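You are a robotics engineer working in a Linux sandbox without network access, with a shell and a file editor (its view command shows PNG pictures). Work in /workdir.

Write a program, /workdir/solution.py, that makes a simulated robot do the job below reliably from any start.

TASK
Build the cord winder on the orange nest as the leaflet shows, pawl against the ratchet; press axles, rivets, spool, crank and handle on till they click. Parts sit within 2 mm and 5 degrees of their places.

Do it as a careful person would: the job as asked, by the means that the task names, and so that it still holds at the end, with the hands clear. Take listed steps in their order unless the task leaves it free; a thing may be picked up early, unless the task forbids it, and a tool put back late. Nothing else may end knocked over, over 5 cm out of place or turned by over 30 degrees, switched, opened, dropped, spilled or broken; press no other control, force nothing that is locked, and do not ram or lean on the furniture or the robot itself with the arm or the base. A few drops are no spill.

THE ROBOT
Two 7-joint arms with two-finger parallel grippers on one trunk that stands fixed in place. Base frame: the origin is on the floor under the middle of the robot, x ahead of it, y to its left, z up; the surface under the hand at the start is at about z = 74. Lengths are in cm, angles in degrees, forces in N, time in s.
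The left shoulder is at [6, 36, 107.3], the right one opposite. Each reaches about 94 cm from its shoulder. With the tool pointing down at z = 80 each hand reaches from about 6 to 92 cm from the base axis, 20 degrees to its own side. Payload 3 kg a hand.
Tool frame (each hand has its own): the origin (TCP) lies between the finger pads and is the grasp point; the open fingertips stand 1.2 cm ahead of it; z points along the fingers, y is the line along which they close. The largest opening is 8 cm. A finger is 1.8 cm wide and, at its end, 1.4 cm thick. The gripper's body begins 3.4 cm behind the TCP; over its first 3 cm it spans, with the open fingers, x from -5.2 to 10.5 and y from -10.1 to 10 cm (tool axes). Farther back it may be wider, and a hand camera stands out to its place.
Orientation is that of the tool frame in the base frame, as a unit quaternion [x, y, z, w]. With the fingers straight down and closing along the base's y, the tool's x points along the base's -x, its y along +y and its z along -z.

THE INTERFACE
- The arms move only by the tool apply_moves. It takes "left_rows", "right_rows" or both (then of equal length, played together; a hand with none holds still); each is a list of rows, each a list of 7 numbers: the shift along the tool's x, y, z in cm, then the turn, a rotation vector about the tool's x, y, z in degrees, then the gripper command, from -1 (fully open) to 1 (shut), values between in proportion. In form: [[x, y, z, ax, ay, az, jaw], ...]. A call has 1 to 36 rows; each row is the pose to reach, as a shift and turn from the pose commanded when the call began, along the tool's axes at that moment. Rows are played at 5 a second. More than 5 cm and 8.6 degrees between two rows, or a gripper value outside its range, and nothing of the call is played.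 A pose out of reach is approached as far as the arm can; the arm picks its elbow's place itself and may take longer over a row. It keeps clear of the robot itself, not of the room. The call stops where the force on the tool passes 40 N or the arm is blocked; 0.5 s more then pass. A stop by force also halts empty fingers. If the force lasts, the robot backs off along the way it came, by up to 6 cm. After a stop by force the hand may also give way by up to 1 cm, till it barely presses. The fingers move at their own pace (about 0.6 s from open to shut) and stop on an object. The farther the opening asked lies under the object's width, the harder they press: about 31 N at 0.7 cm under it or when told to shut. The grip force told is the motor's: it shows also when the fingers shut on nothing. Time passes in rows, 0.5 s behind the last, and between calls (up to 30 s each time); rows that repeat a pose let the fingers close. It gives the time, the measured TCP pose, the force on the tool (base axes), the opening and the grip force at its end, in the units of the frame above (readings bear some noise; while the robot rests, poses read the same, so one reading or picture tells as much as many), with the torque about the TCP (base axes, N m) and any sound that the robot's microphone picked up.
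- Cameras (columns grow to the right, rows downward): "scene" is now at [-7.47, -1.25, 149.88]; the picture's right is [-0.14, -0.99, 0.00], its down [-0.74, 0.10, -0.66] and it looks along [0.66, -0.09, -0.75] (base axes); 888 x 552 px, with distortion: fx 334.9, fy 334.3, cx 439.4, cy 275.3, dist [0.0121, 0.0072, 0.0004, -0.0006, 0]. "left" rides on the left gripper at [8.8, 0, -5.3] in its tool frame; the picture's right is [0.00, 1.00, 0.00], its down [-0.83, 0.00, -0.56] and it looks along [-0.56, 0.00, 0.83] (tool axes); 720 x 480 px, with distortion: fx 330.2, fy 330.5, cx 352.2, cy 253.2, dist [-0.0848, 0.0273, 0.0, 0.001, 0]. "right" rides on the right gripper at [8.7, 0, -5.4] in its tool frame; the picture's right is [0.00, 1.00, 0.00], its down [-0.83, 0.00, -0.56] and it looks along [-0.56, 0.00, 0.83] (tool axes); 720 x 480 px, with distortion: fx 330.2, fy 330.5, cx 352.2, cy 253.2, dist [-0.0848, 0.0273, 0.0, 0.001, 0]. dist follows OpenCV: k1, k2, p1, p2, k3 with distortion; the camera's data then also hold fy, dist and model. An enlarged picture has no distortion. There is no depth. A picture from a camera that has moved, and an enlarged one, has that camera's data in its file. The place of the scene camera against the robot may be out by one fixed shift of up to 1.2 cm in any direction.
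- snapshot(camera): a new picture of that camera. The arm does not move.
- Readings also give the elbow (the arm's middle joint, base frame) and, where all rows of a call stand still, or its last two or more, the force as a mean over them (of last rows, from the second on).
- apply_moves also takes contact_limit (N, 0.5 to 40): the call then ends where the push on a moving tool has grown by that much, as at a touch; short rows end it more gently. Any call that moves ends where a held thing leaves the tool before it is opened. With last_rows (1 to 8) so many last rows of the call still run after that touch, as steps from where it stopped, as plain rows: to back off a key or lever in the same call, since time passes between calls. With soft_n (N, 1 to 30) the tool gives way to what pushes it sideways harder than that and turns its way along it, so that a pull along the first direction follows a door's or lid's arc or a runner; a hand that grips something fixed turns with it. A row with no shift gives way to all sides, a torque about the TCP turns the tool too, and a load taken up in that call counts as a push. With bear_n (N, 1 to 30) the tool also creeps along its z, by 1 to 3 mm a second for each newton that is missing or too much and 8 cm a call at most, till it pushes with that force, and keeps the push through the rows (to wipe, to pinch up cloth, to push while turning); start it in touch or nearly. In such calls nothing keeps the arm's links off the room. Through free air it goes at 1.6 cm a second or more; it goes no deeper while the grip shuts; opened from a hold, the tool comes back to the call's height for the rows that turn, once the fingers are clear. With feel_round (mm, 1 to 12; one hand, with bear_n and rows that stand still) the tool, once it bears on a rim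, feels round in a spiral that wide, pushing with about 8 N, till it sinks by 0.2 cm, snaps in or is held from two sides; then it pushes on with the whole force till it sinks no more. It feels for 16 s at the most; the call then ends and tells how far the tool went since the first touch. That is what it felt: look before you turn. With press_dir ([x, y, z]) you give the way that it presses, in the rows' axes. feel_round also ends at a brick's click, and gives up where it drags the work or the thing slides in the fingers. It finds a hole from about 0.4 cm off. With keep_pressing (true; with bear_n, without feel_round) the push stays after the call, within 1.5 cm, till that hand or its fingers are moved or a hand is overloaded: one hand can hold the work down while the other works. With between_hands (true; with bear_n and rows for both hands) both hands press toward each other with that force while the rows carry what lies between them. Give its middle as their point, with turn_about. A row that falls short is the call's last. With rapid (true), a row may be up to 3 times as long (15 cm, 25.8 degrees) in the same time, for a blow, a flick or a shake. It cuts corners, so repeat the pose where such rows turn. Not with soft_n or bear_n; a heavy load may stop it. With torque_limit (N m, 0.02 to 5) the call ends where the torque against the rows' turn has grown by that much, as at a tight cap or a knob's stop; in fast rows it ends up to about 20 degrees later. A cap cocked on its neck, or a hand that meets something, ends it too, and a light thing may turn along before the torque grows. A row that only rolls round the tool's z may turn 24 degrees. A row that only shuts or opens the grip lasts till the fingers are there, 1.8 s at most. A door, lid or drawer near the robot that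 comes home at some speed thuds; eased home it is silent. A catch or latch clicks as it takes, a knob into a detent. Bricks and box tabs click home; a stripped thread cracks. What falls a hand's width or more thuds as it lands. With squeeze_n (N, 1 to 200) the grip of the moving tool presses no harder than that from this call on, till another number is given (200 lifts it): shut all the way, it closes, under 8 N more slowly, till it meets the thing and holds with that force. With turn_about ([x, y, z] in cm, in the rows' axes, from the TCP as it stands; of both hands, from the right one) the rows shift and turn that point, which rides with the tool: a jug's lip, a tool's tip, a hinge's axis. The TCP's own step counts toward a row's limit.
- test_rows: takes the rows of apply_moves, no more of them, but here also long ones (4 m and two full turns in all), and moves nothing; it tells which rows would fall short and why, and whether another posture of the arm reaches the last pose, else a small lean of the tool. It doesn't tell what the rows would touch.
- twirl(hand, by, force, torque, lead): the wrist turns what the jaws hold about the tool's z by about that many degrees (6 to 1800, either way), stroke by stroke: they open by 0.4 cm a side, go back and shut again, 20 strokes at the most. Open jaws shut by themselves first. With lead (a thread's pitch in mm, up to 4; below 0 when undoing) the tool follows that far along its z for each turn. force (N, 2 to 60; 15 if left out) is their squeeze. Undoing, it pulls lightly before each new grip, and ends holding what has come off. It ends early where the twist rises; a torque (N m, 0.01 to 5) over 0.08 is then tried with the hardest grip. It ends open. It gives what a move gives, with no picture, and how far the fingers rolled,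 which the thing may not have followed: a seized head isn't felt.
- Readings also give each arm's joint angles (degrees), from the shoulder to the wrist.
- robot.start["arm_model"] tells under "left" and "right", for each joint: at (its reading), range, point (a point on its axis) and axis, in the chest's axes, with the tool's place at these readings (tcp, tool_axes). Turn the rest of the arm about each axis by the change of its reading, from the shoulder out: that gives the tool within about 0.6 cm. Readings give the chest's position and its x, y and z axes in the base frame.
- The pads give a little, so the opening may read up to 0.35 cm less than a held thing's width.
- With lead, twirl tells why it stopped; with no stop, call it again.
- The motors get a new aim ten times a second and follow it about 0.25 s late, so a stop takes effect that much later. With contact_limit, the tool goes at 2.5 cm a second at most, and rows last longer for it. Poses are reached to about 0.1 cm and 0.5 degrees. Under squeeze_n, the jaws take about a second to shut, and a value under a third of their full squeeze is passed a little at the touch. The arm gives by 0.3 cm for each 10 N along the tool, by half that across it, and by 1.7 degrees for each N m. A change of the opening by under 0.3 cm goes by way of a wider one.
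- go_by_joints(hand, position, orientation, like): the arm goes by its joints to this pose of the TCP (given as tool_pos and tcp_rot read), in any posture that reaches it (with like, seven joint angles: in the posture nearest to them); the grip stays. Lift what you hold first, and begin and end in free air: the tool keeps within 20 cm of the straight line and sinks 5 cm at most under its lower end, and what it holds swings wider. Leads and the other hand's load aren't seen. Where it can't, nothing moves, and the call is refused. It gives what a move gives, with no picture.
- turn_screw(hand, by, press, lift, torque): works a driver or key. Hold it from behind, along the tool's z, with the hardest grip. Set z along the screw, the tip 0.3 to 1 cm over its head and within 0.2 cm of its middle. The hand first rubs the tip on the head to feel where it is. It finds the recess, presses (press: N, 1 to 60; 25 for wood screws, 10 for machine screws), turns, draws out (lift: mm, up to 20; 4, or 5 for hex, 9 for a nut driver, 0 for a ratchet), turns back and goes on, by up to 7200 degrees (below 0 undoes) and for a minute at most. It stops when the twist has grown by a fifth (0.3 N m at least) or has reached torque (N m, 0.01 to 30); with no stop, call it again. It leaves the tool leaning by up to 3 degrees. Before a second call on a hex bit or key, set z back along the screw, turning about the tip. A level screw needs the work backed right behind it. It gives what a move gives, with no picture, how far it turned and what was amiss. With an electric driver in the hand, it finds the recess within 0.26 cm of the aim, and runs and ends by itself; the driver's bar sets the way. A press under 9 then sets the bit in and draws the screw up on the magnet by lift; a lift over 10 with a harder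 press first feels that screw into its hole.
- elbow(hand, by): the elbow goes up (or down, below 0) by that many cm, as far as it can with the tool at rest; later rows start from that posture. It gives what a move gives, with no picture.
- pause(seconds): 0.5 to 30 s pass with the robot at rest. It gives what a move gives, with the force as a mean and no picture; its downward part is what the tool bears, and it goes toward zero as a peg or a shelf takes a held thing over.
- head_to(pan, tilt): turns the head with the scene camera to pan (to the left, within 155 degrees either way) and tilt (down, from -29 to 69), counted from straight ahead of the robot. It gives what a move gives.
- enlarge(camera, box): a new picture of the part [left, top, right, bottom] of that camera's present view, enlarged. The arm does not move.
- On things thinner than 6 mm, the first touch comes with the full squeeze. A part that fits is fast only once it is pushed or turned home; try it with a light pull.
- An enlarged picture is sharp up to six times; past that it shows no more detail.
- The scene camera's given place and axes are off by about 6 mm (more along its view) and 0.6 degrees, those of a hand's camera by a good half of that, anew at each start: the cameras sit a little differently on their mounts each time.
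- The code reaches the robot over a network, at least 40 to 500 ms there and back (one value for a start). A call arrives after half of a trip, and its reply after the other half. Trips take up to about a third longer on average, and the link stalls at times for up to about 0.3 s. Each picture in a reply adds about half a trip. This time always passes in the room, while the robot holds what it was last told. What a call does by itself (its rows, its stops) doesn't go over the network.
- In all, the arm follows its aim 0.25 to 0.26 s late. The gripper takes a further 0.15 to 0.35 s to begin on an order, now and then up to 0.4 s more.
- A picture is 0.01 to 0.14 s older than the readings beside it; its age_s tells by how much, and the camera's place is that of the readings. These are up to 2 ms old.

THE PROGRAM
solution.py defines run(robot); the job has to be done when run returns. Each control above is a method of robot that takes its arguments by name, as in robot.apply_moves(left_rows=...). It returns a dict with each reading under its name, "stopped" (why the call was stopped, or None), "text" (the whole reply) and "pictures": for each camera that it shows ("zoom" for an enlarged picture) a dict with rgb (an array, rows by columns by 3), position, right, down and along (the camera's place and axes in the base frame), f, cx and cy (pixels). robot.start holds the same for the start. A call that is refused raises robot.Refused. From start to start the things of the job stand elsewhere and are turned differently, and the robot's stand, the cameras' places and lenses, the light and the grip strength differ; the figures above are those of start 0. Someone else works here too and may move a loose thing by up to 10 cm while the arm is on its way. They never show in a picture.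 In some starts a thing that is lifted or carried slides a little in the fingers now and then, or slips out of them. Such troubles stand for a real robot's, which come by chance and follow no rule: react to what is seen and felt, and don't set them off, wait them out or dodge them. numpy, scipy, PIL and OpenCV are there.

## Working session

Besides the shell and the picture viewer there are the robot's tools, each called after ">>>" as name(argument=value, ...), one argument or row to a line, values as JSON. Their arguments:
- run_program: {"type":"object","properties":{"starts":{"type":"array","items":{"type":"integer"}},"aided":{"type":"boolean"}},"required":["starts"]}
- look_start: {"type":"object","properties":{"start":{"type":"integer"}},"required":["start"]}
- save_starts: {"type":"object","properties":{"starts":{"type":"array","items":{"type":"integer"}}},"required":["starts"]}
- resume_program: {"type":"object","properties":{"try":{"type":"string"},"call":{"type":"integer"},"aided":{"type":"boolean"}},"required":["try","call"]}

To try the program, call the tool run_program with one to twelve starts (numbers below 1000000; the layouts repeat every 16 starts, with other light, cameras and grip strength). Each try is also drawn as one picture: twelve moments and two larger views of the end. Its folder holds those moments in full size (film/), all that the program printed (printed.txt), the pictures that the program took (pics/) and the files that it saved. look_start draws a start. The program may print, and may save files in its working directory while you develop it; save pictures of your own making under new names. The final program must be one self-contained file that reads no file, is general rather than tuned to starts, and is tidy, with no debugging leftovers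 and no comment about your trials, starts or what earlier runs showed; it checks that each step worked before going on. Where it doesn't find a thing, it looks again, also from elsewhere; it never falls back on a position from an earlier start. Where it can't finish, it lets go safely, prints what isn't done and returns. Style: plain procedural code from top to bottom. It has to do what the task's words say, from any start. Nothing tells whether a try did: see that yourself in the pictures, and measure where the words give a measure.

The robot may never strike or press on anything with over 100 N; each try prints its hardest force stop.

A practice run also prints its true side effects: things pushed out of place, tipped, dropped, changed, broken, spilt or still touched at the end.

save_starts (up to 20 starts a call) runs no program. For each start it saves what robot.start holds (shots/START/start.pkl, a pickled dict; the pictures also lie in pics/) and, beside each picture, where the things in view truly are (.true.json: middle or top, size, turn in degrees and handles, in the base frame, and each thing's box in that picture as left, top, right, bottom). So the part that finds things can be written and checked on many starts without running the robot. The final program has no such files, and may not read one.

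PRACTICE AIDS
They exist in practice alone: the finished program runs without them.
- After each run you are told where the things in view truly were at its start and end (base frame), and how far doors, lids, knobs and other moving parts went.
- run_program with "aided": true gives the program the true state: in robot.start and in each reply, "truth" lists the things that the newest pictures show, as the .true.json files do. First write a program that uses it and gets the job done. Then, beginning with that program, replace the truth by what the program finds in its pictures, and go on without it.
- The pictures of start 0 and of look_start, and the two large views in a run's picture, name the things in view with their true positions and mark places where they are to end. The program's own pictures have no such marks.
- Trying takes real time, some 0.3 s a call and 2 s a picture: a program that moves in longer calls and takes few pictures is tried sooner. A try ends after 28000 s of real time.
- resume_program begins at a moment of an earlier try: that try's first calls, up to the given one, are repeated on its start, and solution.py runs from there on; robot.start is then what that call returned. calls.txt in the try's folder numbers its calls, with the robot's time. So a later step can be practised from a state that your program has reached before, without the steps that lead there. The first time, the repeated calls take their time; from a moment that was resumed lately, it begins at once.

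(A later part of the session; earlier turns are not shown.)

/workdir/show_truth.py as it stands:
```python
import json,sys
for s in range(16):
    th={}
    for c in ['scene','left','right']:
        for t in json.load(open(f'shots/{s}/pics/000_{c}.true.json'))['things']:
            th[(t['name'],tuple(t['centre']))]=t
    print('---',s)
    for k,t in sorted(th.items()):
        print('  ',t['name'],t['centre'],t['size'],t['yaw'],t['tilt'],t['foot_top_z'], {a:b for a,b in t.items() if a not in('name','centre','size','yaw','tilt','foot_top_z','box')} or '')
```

```bash
cd /workdir; ls -R runs/002_start14; cut -c1-600 runs/002_start14/printed.txt; cat runs/002_start14/calls.txt
```

```text
runs/002_start14:
calls.txt
film
film.png
leaf.png
leaf0.png
leaf1.png
leaf2.png
leaf3.png
pics
printed.txt
solution.py

runs/002_start14/film:
00_0s.png
01_0s.png
02_0s.png
03_6s.png
04_6s.png
05_6s.png
06_6s.png
07_6s.png
08_6s.png
09_6s.png
10_6s.png
11_6s.png

runs/002_start14/pics:
000_left.json
000_left.png
000_right.json
000_right.png
000_scene.json
000_scene.png
001_zoom.json
001_zoom.png
002_zoom.json
002_zoom.png
003_zoom.json
003_zoom.png
004_zoom.json
004_zoom.png
005_zoom.json
005_zoom.png
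007_left.json
007_left.png
[{'name': 'white gear case', 'centre': [77.1, 10.6, 75.7], 'size': [16.0, 5.8, 3.4], 'yaw': -90.0, 'tilt': 0, 'foot_top_z': [74.0, 77.4]}, {'name': 'clear gear cover', 'centre': [76.0, -13.0, 75.3], 'size': [16.0, 5.8, 2.7], 'yaw': -100.0, 'tilt': 0, 'foot_top_z': [74.0, 76.7]}, {'name': 'blue drive gear', 'centre': [58.2, 4.4, 77.0], 'size': [4.8, 4.8, 3.7], 'yaw': 139.0, 'tilt': 0, 'foot_top_z': [75.2, 78.9]}, {'name': 'green idler gear', 'centre': [63.8, 19.4, 75.8], 'size': [4.2, 4.2, 1.3], 'yaw': -151.0, 'tilt': 0, 'foot_top_z': [75.2, 76.5]}, {'name': 'yellow ratchet gear', 'centre': [49
['Refused', 'start']
leaf {'position': array([ -7.45,  -0.47, 149.8 ]), 'right': array([-0.0528, -0.9986,  0.    ]), 'down': array([-0.7536,  0.0399, -0.6561]), 'along': array([ 0.6552, -0.0347, -0.7547]), 'f': 1486.5, 'cx': 598.1, 'cy': 727.2, 'age_s': 0.018, 'rgb': (549, 888, 3)}
3.93 times; it has an f, cx and cy of its own
dict_keys(['stopped', 'text', '3.93 times; it has an f, cx and cy of its own', 'truth', 'pictures'])
leaf0 {'position': array([ -7.45,  -0.48, 149.8 ]), 'right': array([-0.0528, -0.9986,  0.    ]), 'down': array([-0.7536,  0.0399, -0.6561]), 'along': array([ 0.6552, -0.0347, -0.7547]), 'f': 2969.7, 'cx': 1104.1, 'cy': 1413.9, 'age_s': 0.019, 'rgb': (549, 888, 3)}
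leaf1 {'position': array([ -7.45,  -0.48, 149.8 ]), 'right': array([-0.0528, -0.9986,  0.    ]), 'down': array([-0.7536,  0.0399, -0.6561]), 'along': array([ 0.6552, -0.0347, -0.7547]), 'f': 2979.9, 'cx': 439.2, 'cy': 1418.8, 'age_s': 0.017, 'rgb': (549, 888, 3)}
leaf2 {'position': array([ -7.45,  -0.48, 149.8 ]), 'right': array([-0.0528, -0.9986,  0.    ]), 'down': array([-0.7536,  0.0399, -0.6561]), 'along': array([ 0.6552, -0.0347, -0.7547]), 'f': 2966.3, 'cx': 1104.0, 'cy': 904.3, 'age_s': 0.022, 'rgb': (549, 888, 3)}
leaf3 {'position': array([ -7.45,  -0.48, 149.8 ]), 'right': array([-0.0528, -0.9986,  0.    ]), 'down': array([-0.7536,  0.0399, -0.6561]), 'along': array([ 0.6552, -0.0347, -0.7547]), 'f': 2966.3, 'cx': 438.9, 'cy': 904.9, 'age_s': 0.02, 'rgb': (549, 888, 3)}
clock: 4.7
left_tool_pos: [61.64, 30.82, 107.12]
left_tcp_rot: [0.0, 1.0, 0.0, 0.0]
left_force: [0.5, 0.2, -0.1]
left_moment: [0.03, 0.0, -0.05]
left_grip_width: 8.03
left_finger_force: 0.0
left_joint angles: [5.5, 1.9, -0.2, 116.1, 0.0, 61.9, 5.3]
left_elbow: [15.0, 35.2, 138.6]
right_tool_pos: [51.27, -14.68, 108.12]
right_tcp_rot: [0.0, 1.0, 0.0, 0.0]
right_force: [0.1, 0.4, 0.0]
right_moment: [-0.02, -0.01, 0.04]
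right_grip_width: 7.99
right_finger_force: 0.1
right_joint angles: [19.2, -8.5, 5.8, 126.8, 1.0, 61.7, 24.5]
right_elbow: [8.74, -34.15, 139.67]
left joints allow a turn about the tool's z of: [210.0, -110.0]
chest position: [-0.01, 0.0, 107.28]
chest axes: [[1.0, 0.0, 0.0], [0.0, 1.0, 0.0], [0.0, 0.0, 1.0]]
head pan, tilt: [-3.0, 49.0]
dict_keys(['stopped', 'text', 'clock', 'left_tool_pos', 'left_tcp_rot', 'left_force', 'left_moment', 'left_grip_width', 'left_finger_force', 'left_joint angles', 'left_elbow', 'right_tool_pos', 'right_tcp_rot', 'right_force', 'right_moment', 'right_grip_width', 'right_finger_force', 'right_joint angles', 'right_elbow', "left joints allow a turn about the tool's z of", 'chest position', 'chest axes', 'head pan, tilt', 'truth', 'pictures']) dict_keys([])
taken
dict_keys(['stopped', 'text', 'taken', 'truth', 'pictures']) dict_keys(['left'])
[{'name': 'white gear case', 'centre': [77.1, 10.6, 75.7], 'size': [16.0, 5.8, 3.4], 'yaw': -90.0, 'tilt': 0, 'foot_top_z': [74.0, 77.4]}, {'name': 'clear gear cover', 'centre': [76.0, -13.0, 75.3], 'size': [16.0, 5.8, 2.7], 'yaw': -100.0, 'tilt': 0, 'foot_top_z': [74.0, 76.7]}, {'name': 'blue drive gear', 'centre': [58.2, 4.4, 77.0], 'size': [4.8, 4.8, 3.7], 'yaw': 139.0, 'tilt': 0, 'foot_top_z': [75.2, 78.9]}, {'name': 'green idler gear', 'centre': [63.8, 19.4, 75.8], 'size': [4.2, 4.2, 1.3], 'yaw': -151.0, 'tilt': 0, 'foot_top_z': [75.2, 76.5]}, {'name': 'yellow ratchet gear', 'centre': [49
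1 0.3 s enlarge
2 1.1 s enlarge
3 1.8 s enlarge
4 2.5 s enlarge
5 3.3 s enlarge
6 4.7 s apply_moves
7 5.2 s snapshot
```

View /workdir/runs/002_start14/leaf.png

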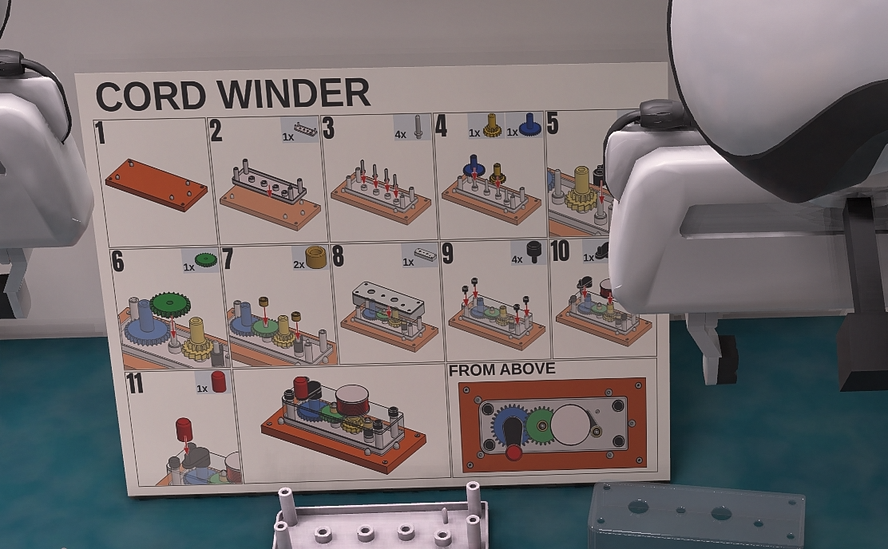

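View /workdir/runs/002_start14/film.png

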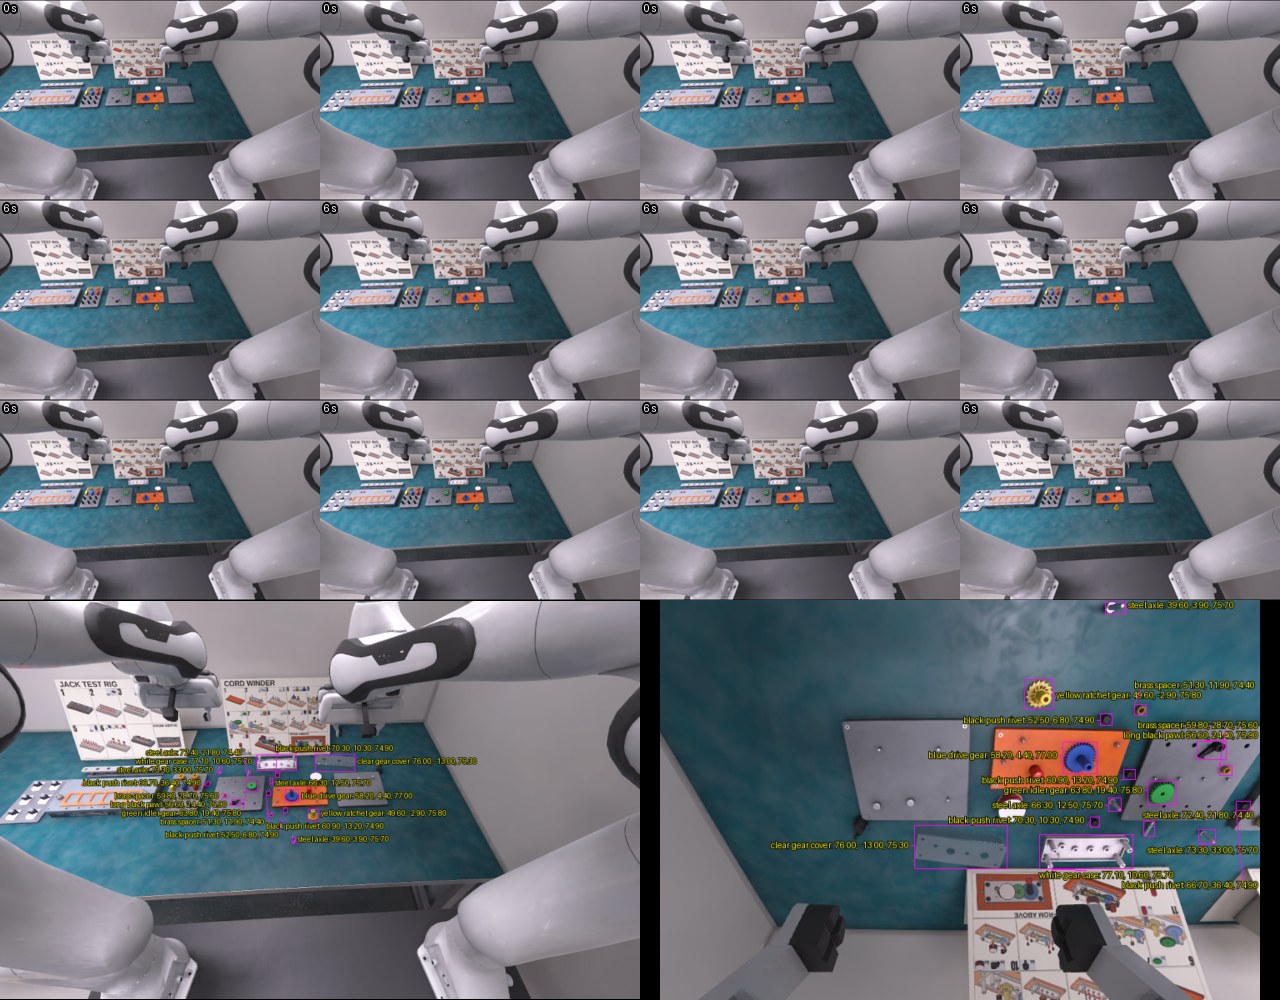

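```bash
cd /workdir; cat > lib0.py <<'E'
import numpy as np, cv2, pickle, json
from scipy.spatial.transform import Rotation as Rot
S={}
def init(robot):
    S['r']=robot; S['last']=robot.start
    S['jaw']={'left':-1,'right':-1}
    S['cmd']={h:pose(h) for h in ('left','right')}
def pose(h):
    r=S['last']; return np.array(r[h+'_tool_pos'],float), Rot.from_quat(r[h+'_tcp_rot']).as_matrix()
def down(yaw=0,pitch=0,roll=0):
    return (Rot.from_euler('z',yaw,degrees=True)*Rot.from_euler('y',-pitch,degrees=True)*Rot.from_euler('x',roll,degrees=True)*Rot.from_quat([0,1,0,0])).as_matrix()
def go(h,p,R=None,jaw=None,step=4.0,rstep=8,hold=0,**kw):
    p0,R0=S['cmd'][h]
    if R is None: R=R0
    if jaw is not None: S['jaw'][h]=jaw
    p=np.array(p,float)
    d=R0.T@(p-p0); rv=Rot.from_matrix(R0.T@R).as_rotvec(degrees=True)
    n=int(max(1,np.ceil(np.linalg.norm(d)/step),np.ceil(np.linalg.norm(rv)/rstep)))
    if n+hold>36:
        go(h,(p+p0)/2,R0@Rot.from_rotvec(rv/2,degrees=True).as_matrix(),jaw,step,rstep,**kw)
        return go(h,p,R,jaw,step,rstep,hold,**kw)
    rows=[[*(d*k/n),*(rv*k/n),S['jaw'][h]] for k in range(1,n+1)]
    rows+=[rows[-1]]*hold
    r=S['r'].apply_moves(**{h+'_rows':[[float(x) for x in row] for row in rows]},**kw)
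    S['last']=r
    S['cmd'][h]=(p,R)
    if r['stopped']:
        print('STOP',r['stopped']); S['cmd'][h]=pose(h)
    return r
def proj(c,P):
    P=np.atleast_2d(P)-c['position']
    x=P@c['right']/(P@c['along']); y=P@c['down']/(P@c['along'])
    if 'dist' in c and c['dist'] is not None:
        k1,k2,p1,p2,k3=c['dist']; r2=x*x+y*y; g=1+k1*r2+k2*r2*r2+k3*r2**3
        x,y=x*g+2*p1*x*y+p2*(r2+2*x*x), y*g+p1*(r2+2*y*y)+2*p2*x*y
    return np.c_[c['f']*x+c['cx'],c.get('fy',c['f'])*y+c['cy']]
def save(r,n,key=None):
    p=r['pictures'][key or list(r['pictures'])[0]]
    cv2.imwrite(n+'.png',p['rgb'][:,:,::-1])
    return p
def look_at(h,P,dist,yaw=0,pitch=0):
    R=down(yaw,pitch)
    al=R@np.array([-0.5629,0,0.8265]); cam=np.array(P)-dist*al
    return go(h,cam-R@np.array([8.8,0,-5.3]),R)
E
cat > solution.py <<'E'
import sys; sys.path.insert(0,'/workdir')
from lib0 import *
def run(robot):
    init(robot)
    go('left',[45,40,110])
    go('right',[45,-35,110])
    r=robot.snapshot(camera='scene'); save(r,'sc')
    r=robot.enlarge(camera='scene',box=[300,90,500,230]); save(r,'leaf')
    go('right',[62,-3,100],down(0,30))
    r=robot.snapshot(camera='right'); save(r,'r0')
    for i,x in enumerate([180,300,420]):
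        for j,y in enumerate([120,200,280,360]):
            r=robot.enlarge(camera='right',box=[x-10,y-10,x+140,y+90]); save(r,'z%d%d'%(i,j))
E
```

```text
(no output)
```

>>> run_program(
  starts=[14],
)

```text
start 14: the program ran to its end; ended at 18 s after 18 calls; force stops 0; side effects: none; picture: runs/003_start14/film.png
truly, at the start (base frame, cm): white gear case middle [77.1, 10.6, 75.7], turned -90.0 degrees; clear gear cover middle [76.0, -13.0, 75.3], turned -100.0 degrees; blue drive gear middle [58.2, 4.4, 77.0], turned 139.0 degrees; green idler gear middle [63.8, 19.4, 75.8], turned -151.0 degrees; yellow ratchet gear middle [49.6, -2.9, 75.8], turned -169.0 degrees; long black pawl middle [56.6, 24.4, 75.9], turned -158.0 degrees; brass spacer middle [59.8, 28.7, 75.6], turned -146.0 degrees; brass spacer middle [51.3, 11.9, 74.4], turned 95.0 degrees; steel axle middle [73.3, 33.0, 75.7], turned -101.0 degrees; steel axle middle [72.4, 21.8, 74.4], turned 69.0 degrees; steel axle middle [39.6, 3.9, 75.7], turned -154.0 degrees; steel axle middle [66.3, 12.5, 75.7], turned -45.0 degrees; black push rivet middle [60.9, 13.2, 74.9], turned 87.0 degrees; black push rivet middle [52.5, 6.8, 74.9], turned 11.0 degrees; black push rivet middle [66.7, 36.4, 74.9], turned -16.0 degrees; black push rivet middle [70.3, 10.3, 74.9], turned -146.0 degrees
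truly, at the end (base frame, cm): white gear case middle [77.1, 10.6, 75.7], turned -90.0 degrees; clear gear cover middle [76.0, -13.0, 75.3], turned -100.0 degrees; blue drive gear middle [58.2, 4.4, 77.0], turned 139.0 degrees; green idler gear middle [63.8, 19.4, 75.8], turned -151.0 degrees; yellow ratchet gear middle [49.6, -2.9, 75.8], turned -169.0 degrees; long black pawl middle [56.6, 24.4, 75.9], turned -158.0 degrees; brass spacer middle [59.8, 28.7, 75.6], turned -146.0 degrees; brass spacer middle [51.3, 11.9, 74.4], turned 95.0 degrees; steel axle middle [73.3, 33.0, 75.7], turned -101.0 degrees; steel axle middle [72.4, 21.8, 74.4], turned 69.0 degrees; steel axle middle [39.6, 3.9, 75.7], turned -154.0 degrees; steel axle middle [66.3, 12.5, 75.7], turned -45.0 degrees; black push rivet middle [60.9, 13.2, 74.9], turned 87.0 degrees; black push rivet middle [52.5, 6.8, 74.9], turned 11.0 degrees; black push rivet middle [66.7, 36.4, 74.9], turned -16.0 degrees; black push rivet middle [70.3, 10.3, 74.9], turned -146.0 degrees
```

View /workdir/runs/003_start14/r0.png

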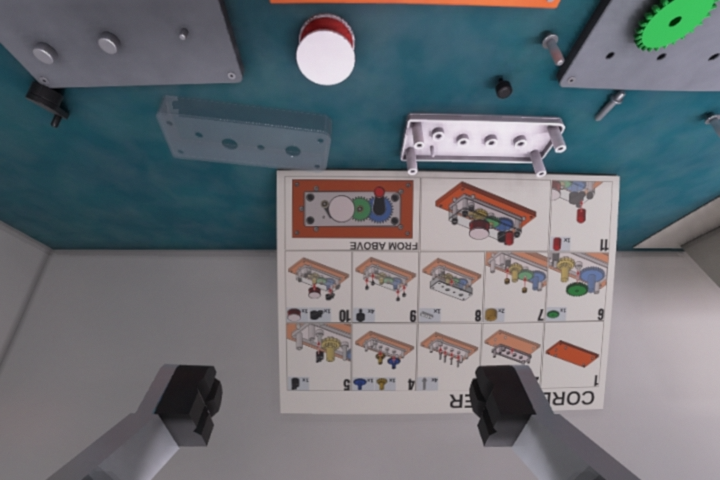

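```bash
cd /workdir; cat > solution.py <<'E'
import sys; sys.path.insert(0,'/workdir')
from lib0 import *
def run(robot):
    init(robot)
    go('left',[45,40,110])
    go('right',[45,-35,110])
    go('right',[62,-3,100],down(0,30))
    B={'top':[283,172,423,256],'fin':[420,172,552,256],'p11':[530,175,630,255],'p10':[270,248,370,326],'p9':[335,248,435,326],'p8':[400,248,500,326],'p7':[465,248,565,326],'p6':[528,248,628,326],'p5':[270,320,370,396],'p4':[335,320,435,396],'p3':[400,320,500,396],'p2':[465,320,565,396]}
    for n,b in B.items():
        r=robot.enlarge(camera='right',box=b); p=r['pictures']['zoom']; cv2.imwrite(n+'.png',p['rgb'][::-1,::-1,::-1])
    def closeup(n,P,half,dist=22,yaw=0,pitch=0,h='right'):
        look_at(h,P,dist,yaw,pitch)
        c=robot.snapshot(camera=h)['pictures'][h]
        u,v=proj(c,P)[0]; w=half*330/dist
        r=robot.enlarge(camera=h,box=[int(u-w),int(v-w/1.5),int(u+w),int(v+w/1.5)]); p=r['pictures']['zoom']; cv2.imwrite(n+'.png',p['rgb'][::-1,::-1,::-1])
    closeup('case',[77.1,10.6,75.5],10,28,0,-15)
    closeup('cover',[76,-13,75.5],10,28,0,-15)
    closeup('nest',[59,1,75.5],13,28,0,-20)
    closeup('blue',[58.2,3.4,76.5],5,24,0,0)
    closeup('yellow',[49.6,-2.9,75.8],4,22,0,0)
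    closeup('axle',[68,11.5,75.5],5,22,0,10)
    closeup('pawl',[58,26,75.8],5,22,0,0)
    closeup('green',[63.8,19.4,75.8],4,22,0,10)
    closeup('spool',[67,-4,75.8],4,24,0,10)
    closeup('crank',[72,-31,75.8],6,24,0,10)
E
```

```text
(no output)
```

>>> run_program(
  starts=[14],
  aided=true,
)

```text
start 14: the program ran to its end; ended at 51 s after 45 calls; force stops 0; side effects: none; picture: runs/004_start14/film.png
truly, at the start (base frame, cm): white gear case middle [77.1, 10.6, 75.7], turned -90.0 degrees; clear gear cover middle [76.0, -13.0, 75.3], turned -100.0 degrees; blue drive gear middle [58.2, 4.4, 77.0], turned 139.0 degrees; green idler gear middle [63.8, 19.4, 75.8], turned -151.0 degrees; yellow ratchet gear middle [49.6, -2.9, 75.8], turned -169.0 degrees; long black pawl middle [56.6, 24.4, 75.9], turned -158.0 degrees; brass spacer middle [59.8, 28.7, 75.6], turned -146.0 degrees; brass spacer middle [51.3, 11.9, 74.4], turned 95.0 degrees; steel axle middle [73.3, 33.0, 75.7], turned -101.0 degrees; steel axle middle [72.4, 21.8, 74.4], turned 69.0 degrees; steel axle middle [39.6, 3.9, 75.7], turned -154.0 degrees; steel axle middle [66.3, 12.5, 75.7], turned -45.0 degrees; black push rivet middle [60.9, 13.2, 74.9], turned 87.0 degrees; black push rivet middle [52.5, 6.8, 74.9], turned 11.0 degrees; black push rivet middle [66.7, 36.4, 74.9], turned -16.0 degrees; black push rivet middle [70.3, 10.3, 74.9], turned -146.0 degrees
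truly, at the end (base frame, cm): white gear case middle [77.1, 10.6, 75.7], turned -90.0 degrees; clear gear cover middle [76.0, -13.0, 75.3], turned -100.0 degrees; blue drive gear middle [58.2, 4.4, 77.0], turned 139.0 degrees; green idler gear middle [63.8, 19.4, 75.8], turned -151.0 degrees; yellow ratchet gear middle [49.6, -2.9, 75.8], turned -169.0 degrees; long black pawl middle [56.6, 24.4, 75.9], turned -158.0 degrees; brass spacer middle [59.8, 28.7, 75.6], turned -146.0 degrees; brass spacer middle [51.3, 11.9, 74.4], turned 95.0 degrees; steel axle middle [73.3, 33.0, 75.7], turned -101.0 degrees; steel axle middle [72.4, 21.8, 74.4], turned 69.0 degrees; steel axle middle [39.6, 3.9, 75.7], turned -154.0 degrees; steel axle middle [66.3, 12.5, 75.7], turned -45.0 degrees; black push rivet middle [60.9, 13.2, 74.9], turned 87.0 degrees; black push rivet middle [52.5, 6.8, 74.9], turned 11.0 degrees; black push rivet middle [66.7, 36.4, 74.9], turned -16.0 degrees; black push rivet middle [70.3, 10.3, 74.9], turned -146.0 degrees
```

```bash
cd /workdir; cat > mont.py <<'E'
import sys,cv2,numpy as np
out=sys.argv[1]; nc=int(sys.argv[2]); w=int(sys.argv[3]); fs=sys.argv[4:]
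ims=[cv2.imread(f) for f in fs]
ims=[cv2.resize(i,(w,int(i.shape[0]*w/i.shape[1])),interpolation=cv2.INTER_AREA) for i in ims]
h=max(i.shape[0] for i in ims)
ims=[np.pad(i,((0,h-i.shape[0]),(0,0),(0,0))) for i in ims]
for i,f in zip(ims,fs): cv2.putText(i,'/'.join(f.split('/')[-2:])[-34:-4],(3,12),0,0.42,(0,255,255),1)
while len(ims)%nc: ims.append(ims[0]*0)
cv2.imwrite(out,np.vstack([np.hstack(ims[i:i+nc]) for i in range(0,len(ims),nc)]))
E
d=runs/004_start14; python3 mont.py pics/a.png 2 720 $d/{top,fin,p2,p3}.png; python3 mont.py pics/b.png 2 720 $d/{p4,p5,p6,p7}.png;  python3 mont.py pics/c.png 2 720 $d/{p8,p9,p10,p11}.png; python3 mont.py pics/d.png 2 720 $d/{case,cover,nest,blue}.png; python3 mont.py pics/e.png 2 720 $d/{yellow,axle,pawl,green,spool,crank}.png
```

```text
(no output)
```

View /workdir/pics/a.png

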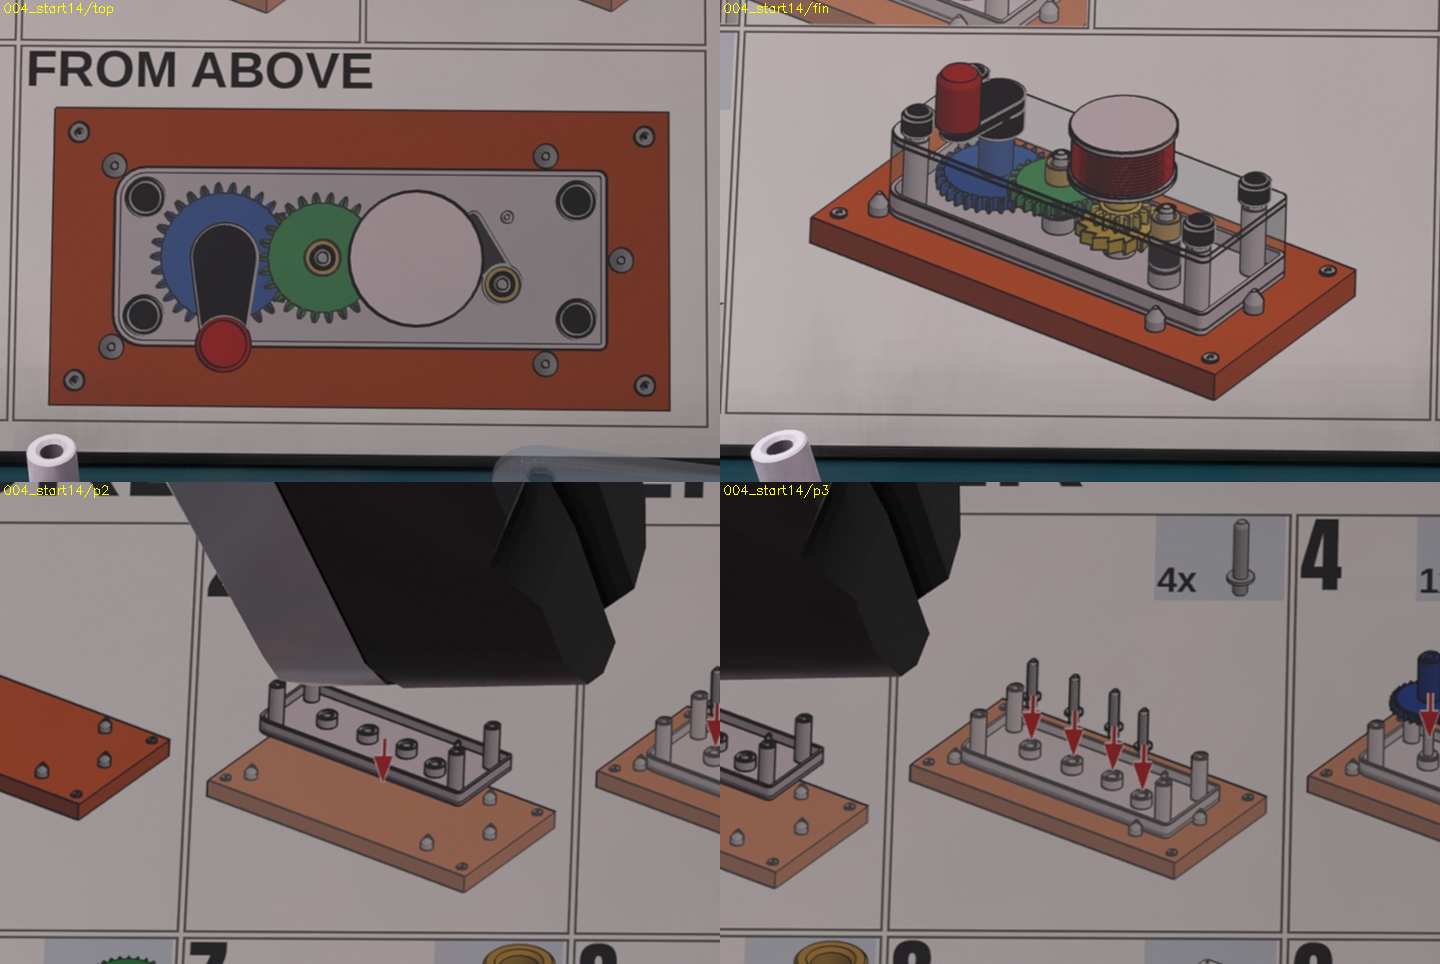

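View /workdir/pics/b.png

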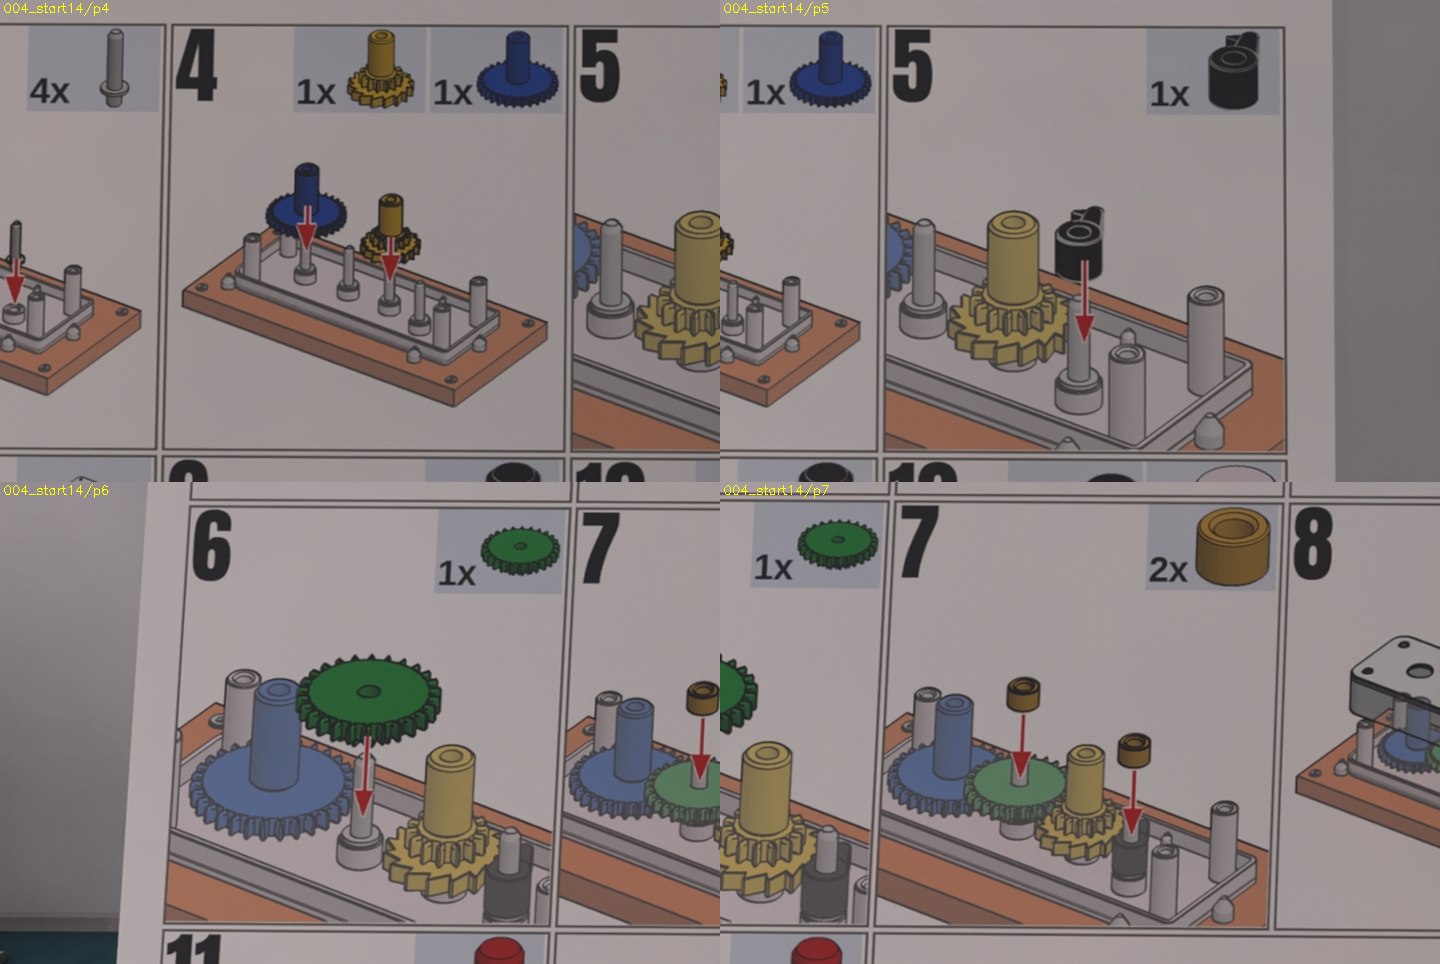

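View /workdir/pics/c.png

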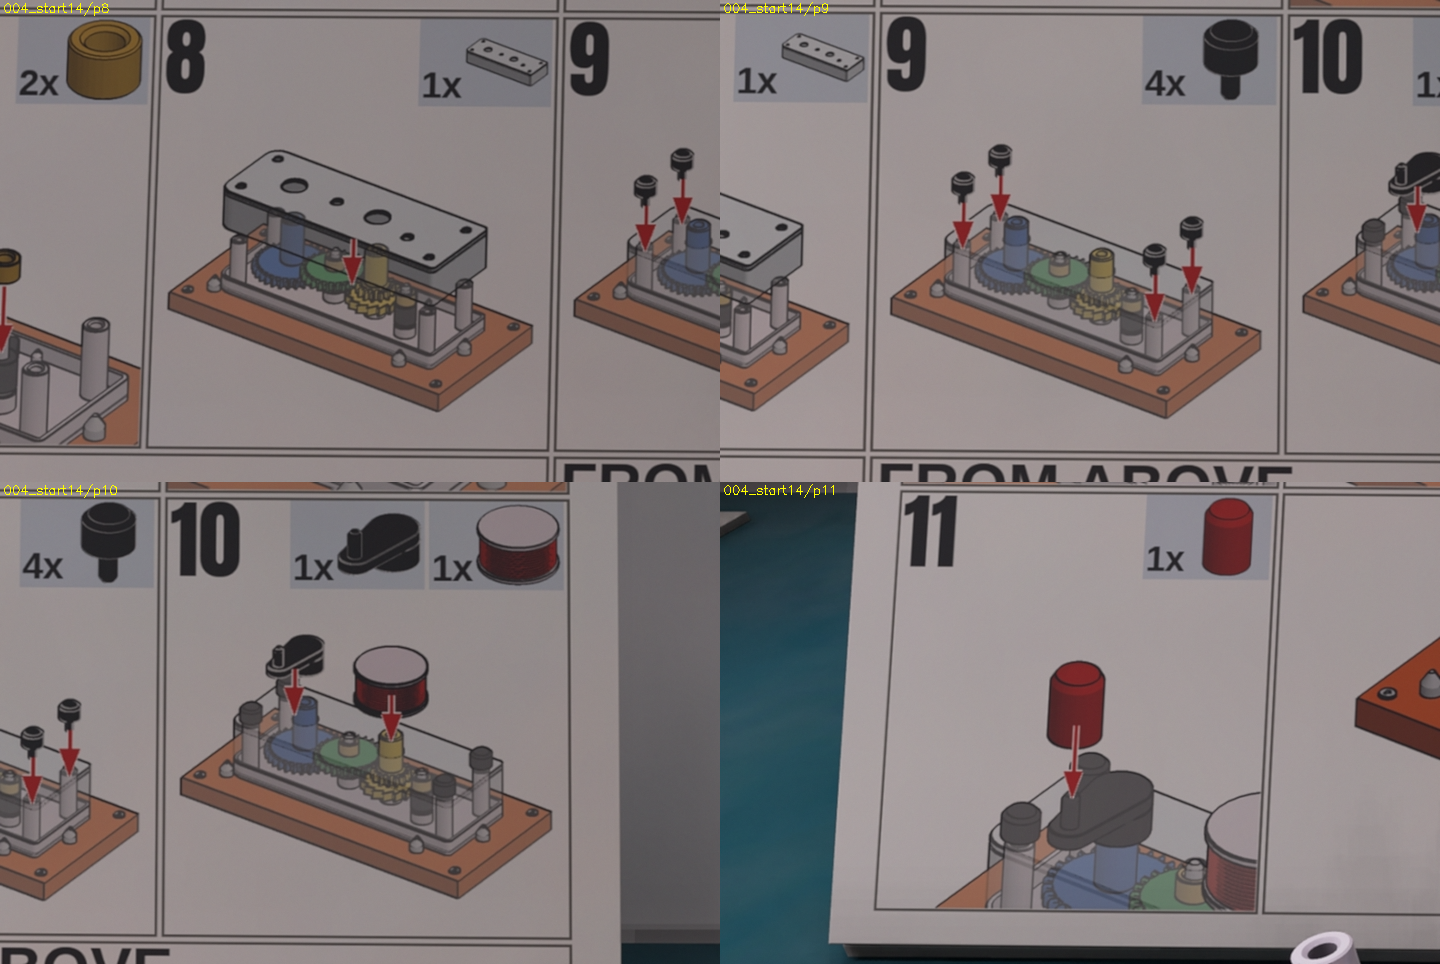

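View /workdir/pics/d.png

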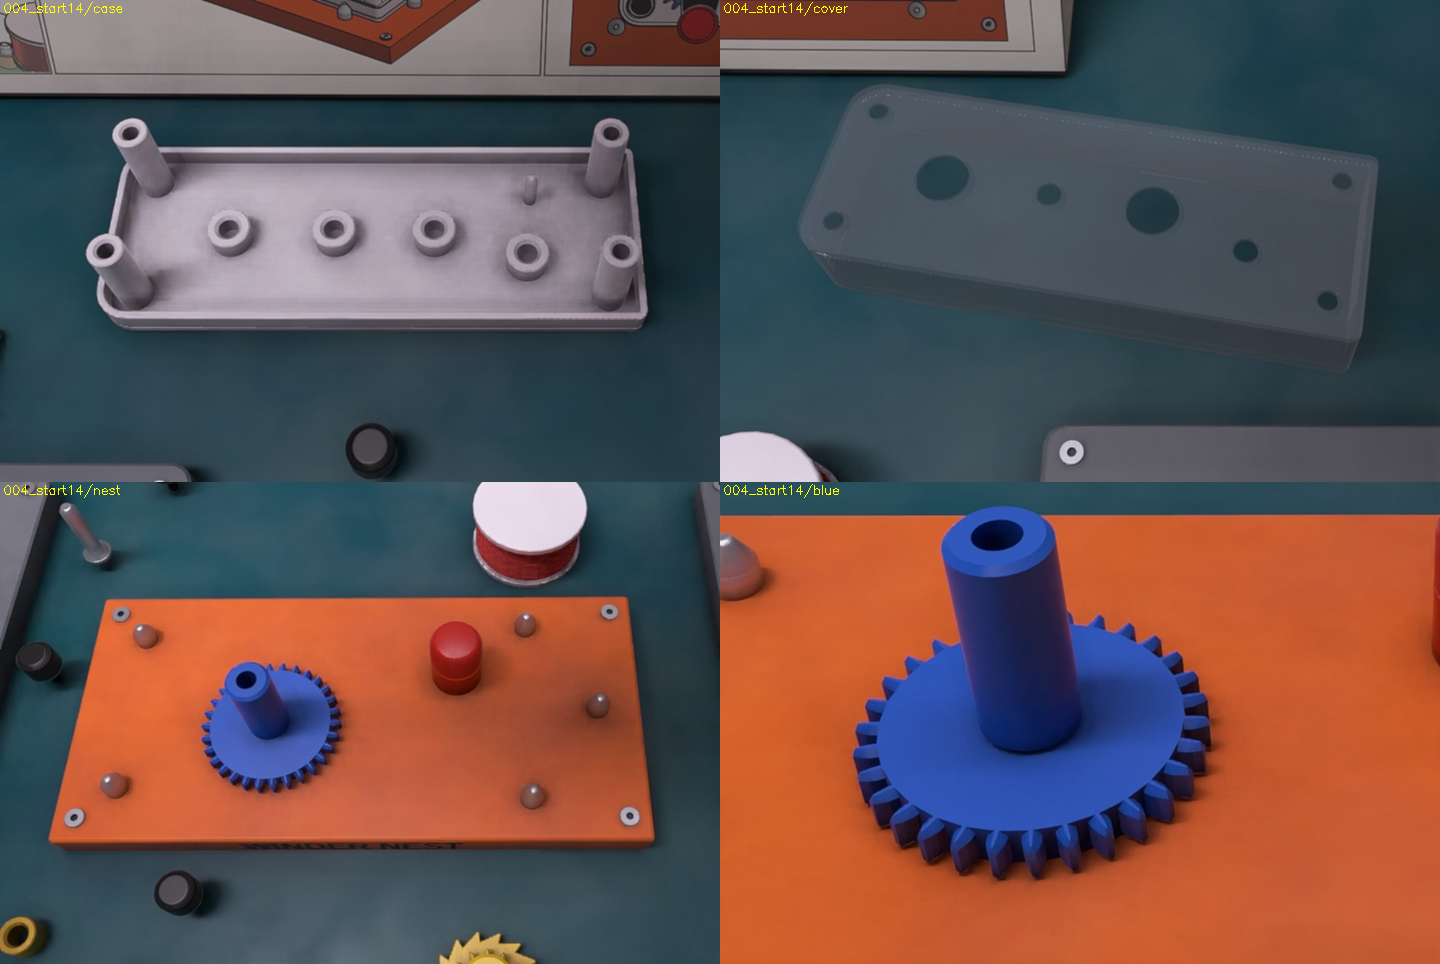

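View /workdir/pics/e.png

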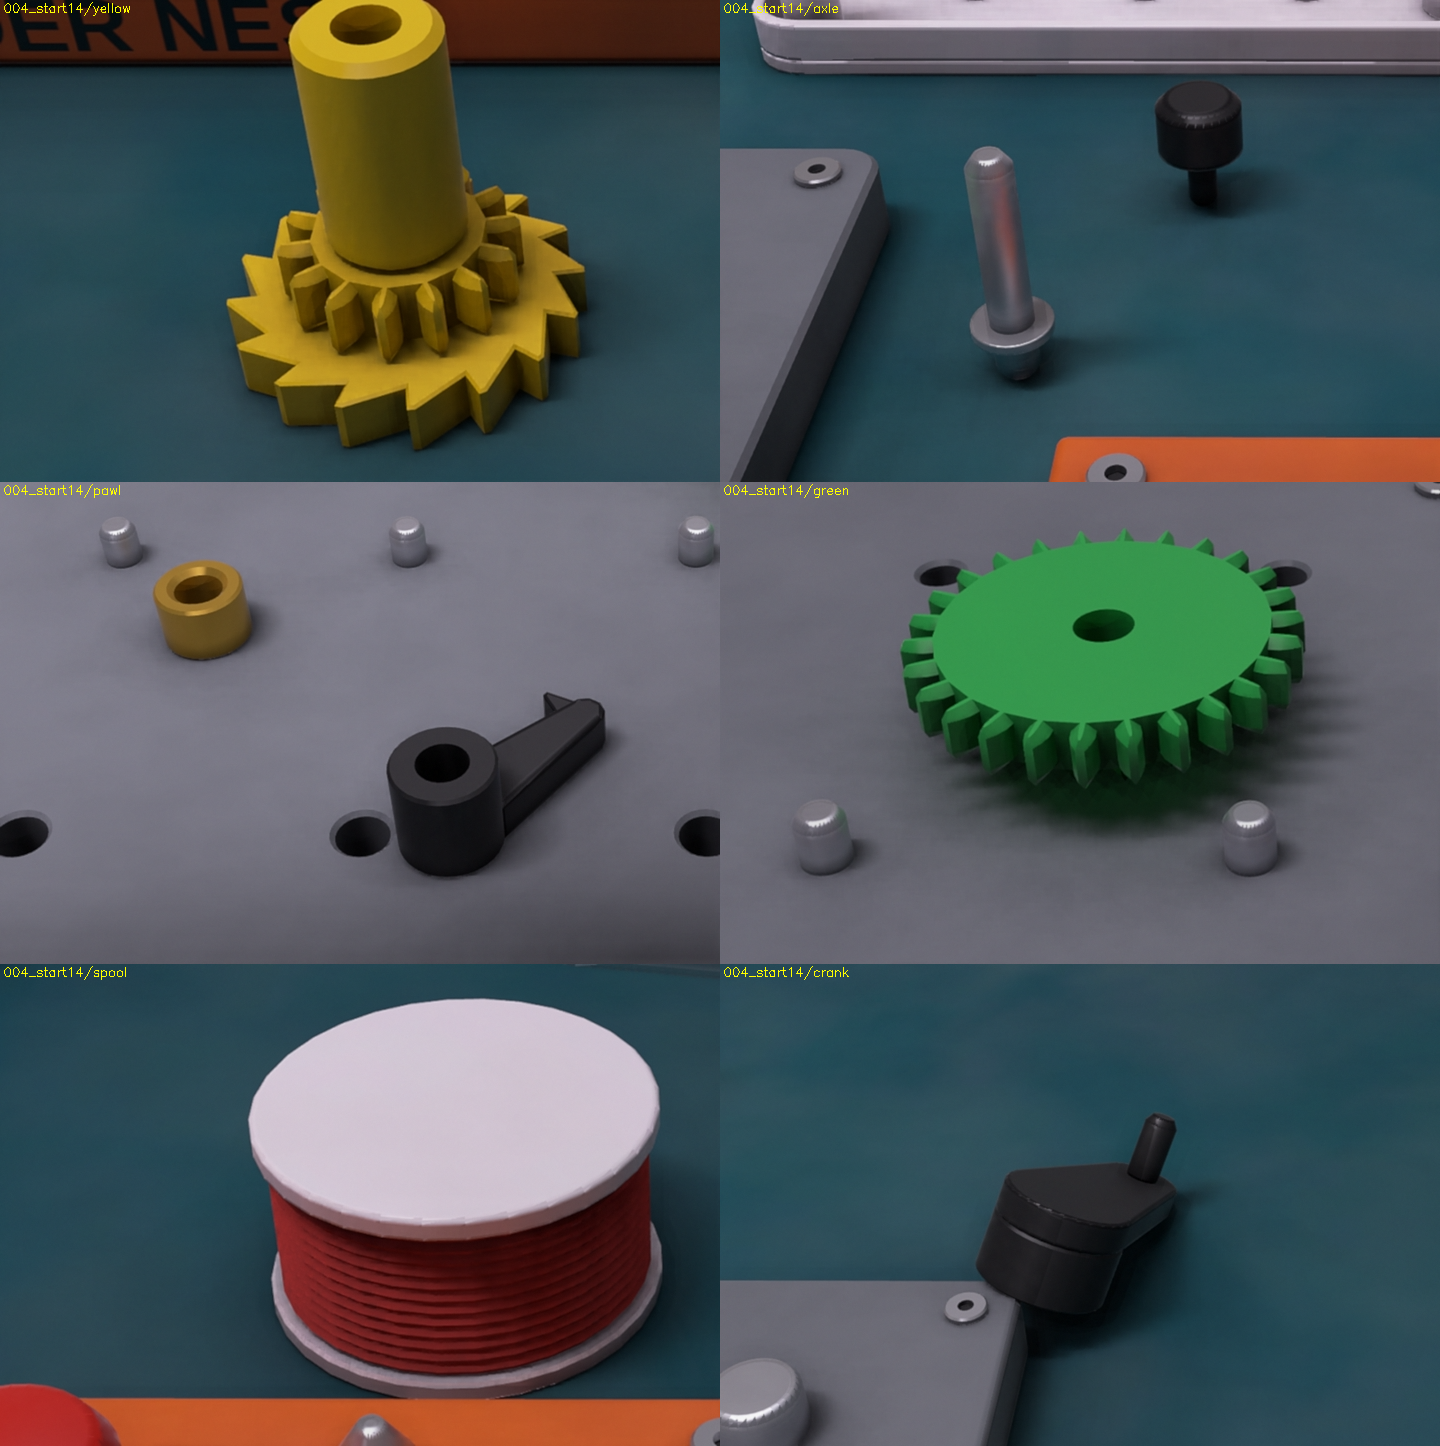

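```bash
cd /workdir
cat > solution.py <<'E'
import sys,time; sys.path.insert(0,'/workdir')
from lib0 import *
def run(robot):
    init(robot); t0=time.time()
    D=[]
    def shot(n,h,P,half,dist,yaw,pitch):
        r0=look_at(h,P,dist,yaw,pitch)
        t=time.time()
        R=pose(h)[1]; c={'position':pose(h)[0]+R@np.array([8.8,0,-5.3]),'right':R[:,1],'down':R@[-.8265,0,-.5629],'along':R@[-.5629,0,.8265],'f':330,'cx':360,'cy':240}
        u,v=proj(c,P)[0]; w=half*330/dist
        r=robot.enlarge(camera=h,box=[int(u-w),int(v-w/1.5),int(u+w),int(v+w/1.5)])
        D.append((n,h,r['pictures']['zoom'],{k:v for k,v in r0.items() if k!='pictures'}))
        print(n,h,yaw,pitch,'cmd',S['cmd'][h][0].round(2),r0[h+'_tool_pos'],r0[h+'_tcp_rot'],round(np.degrees(Rot.from_matrix(S['cmd'][h][1].T@R).magnitude()),3),'t',round(t-t0,1),round(time.time()-t,1))
    N=[68,-7,75.2]
    go('left',[45,40,110])
    for h in ['right','left']:
        for yaw,pitch,dist in [(0,0,30),(0,-20,30),(0,20,32),(-45,0,30),(-90,0,32),(-90,-15,36),(-30,-10,36),(45,0,30),(90,0,32),(90,-15,36),(20,-10,26)]:
            shot('nest',h,N,14,dist,yaw,pitch)
        go(h,[45,40 if h=='left' else -40,110],down())
    pickle.dump(D,open('D.pkl','wb'))
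E
```

```text
(no output)
```

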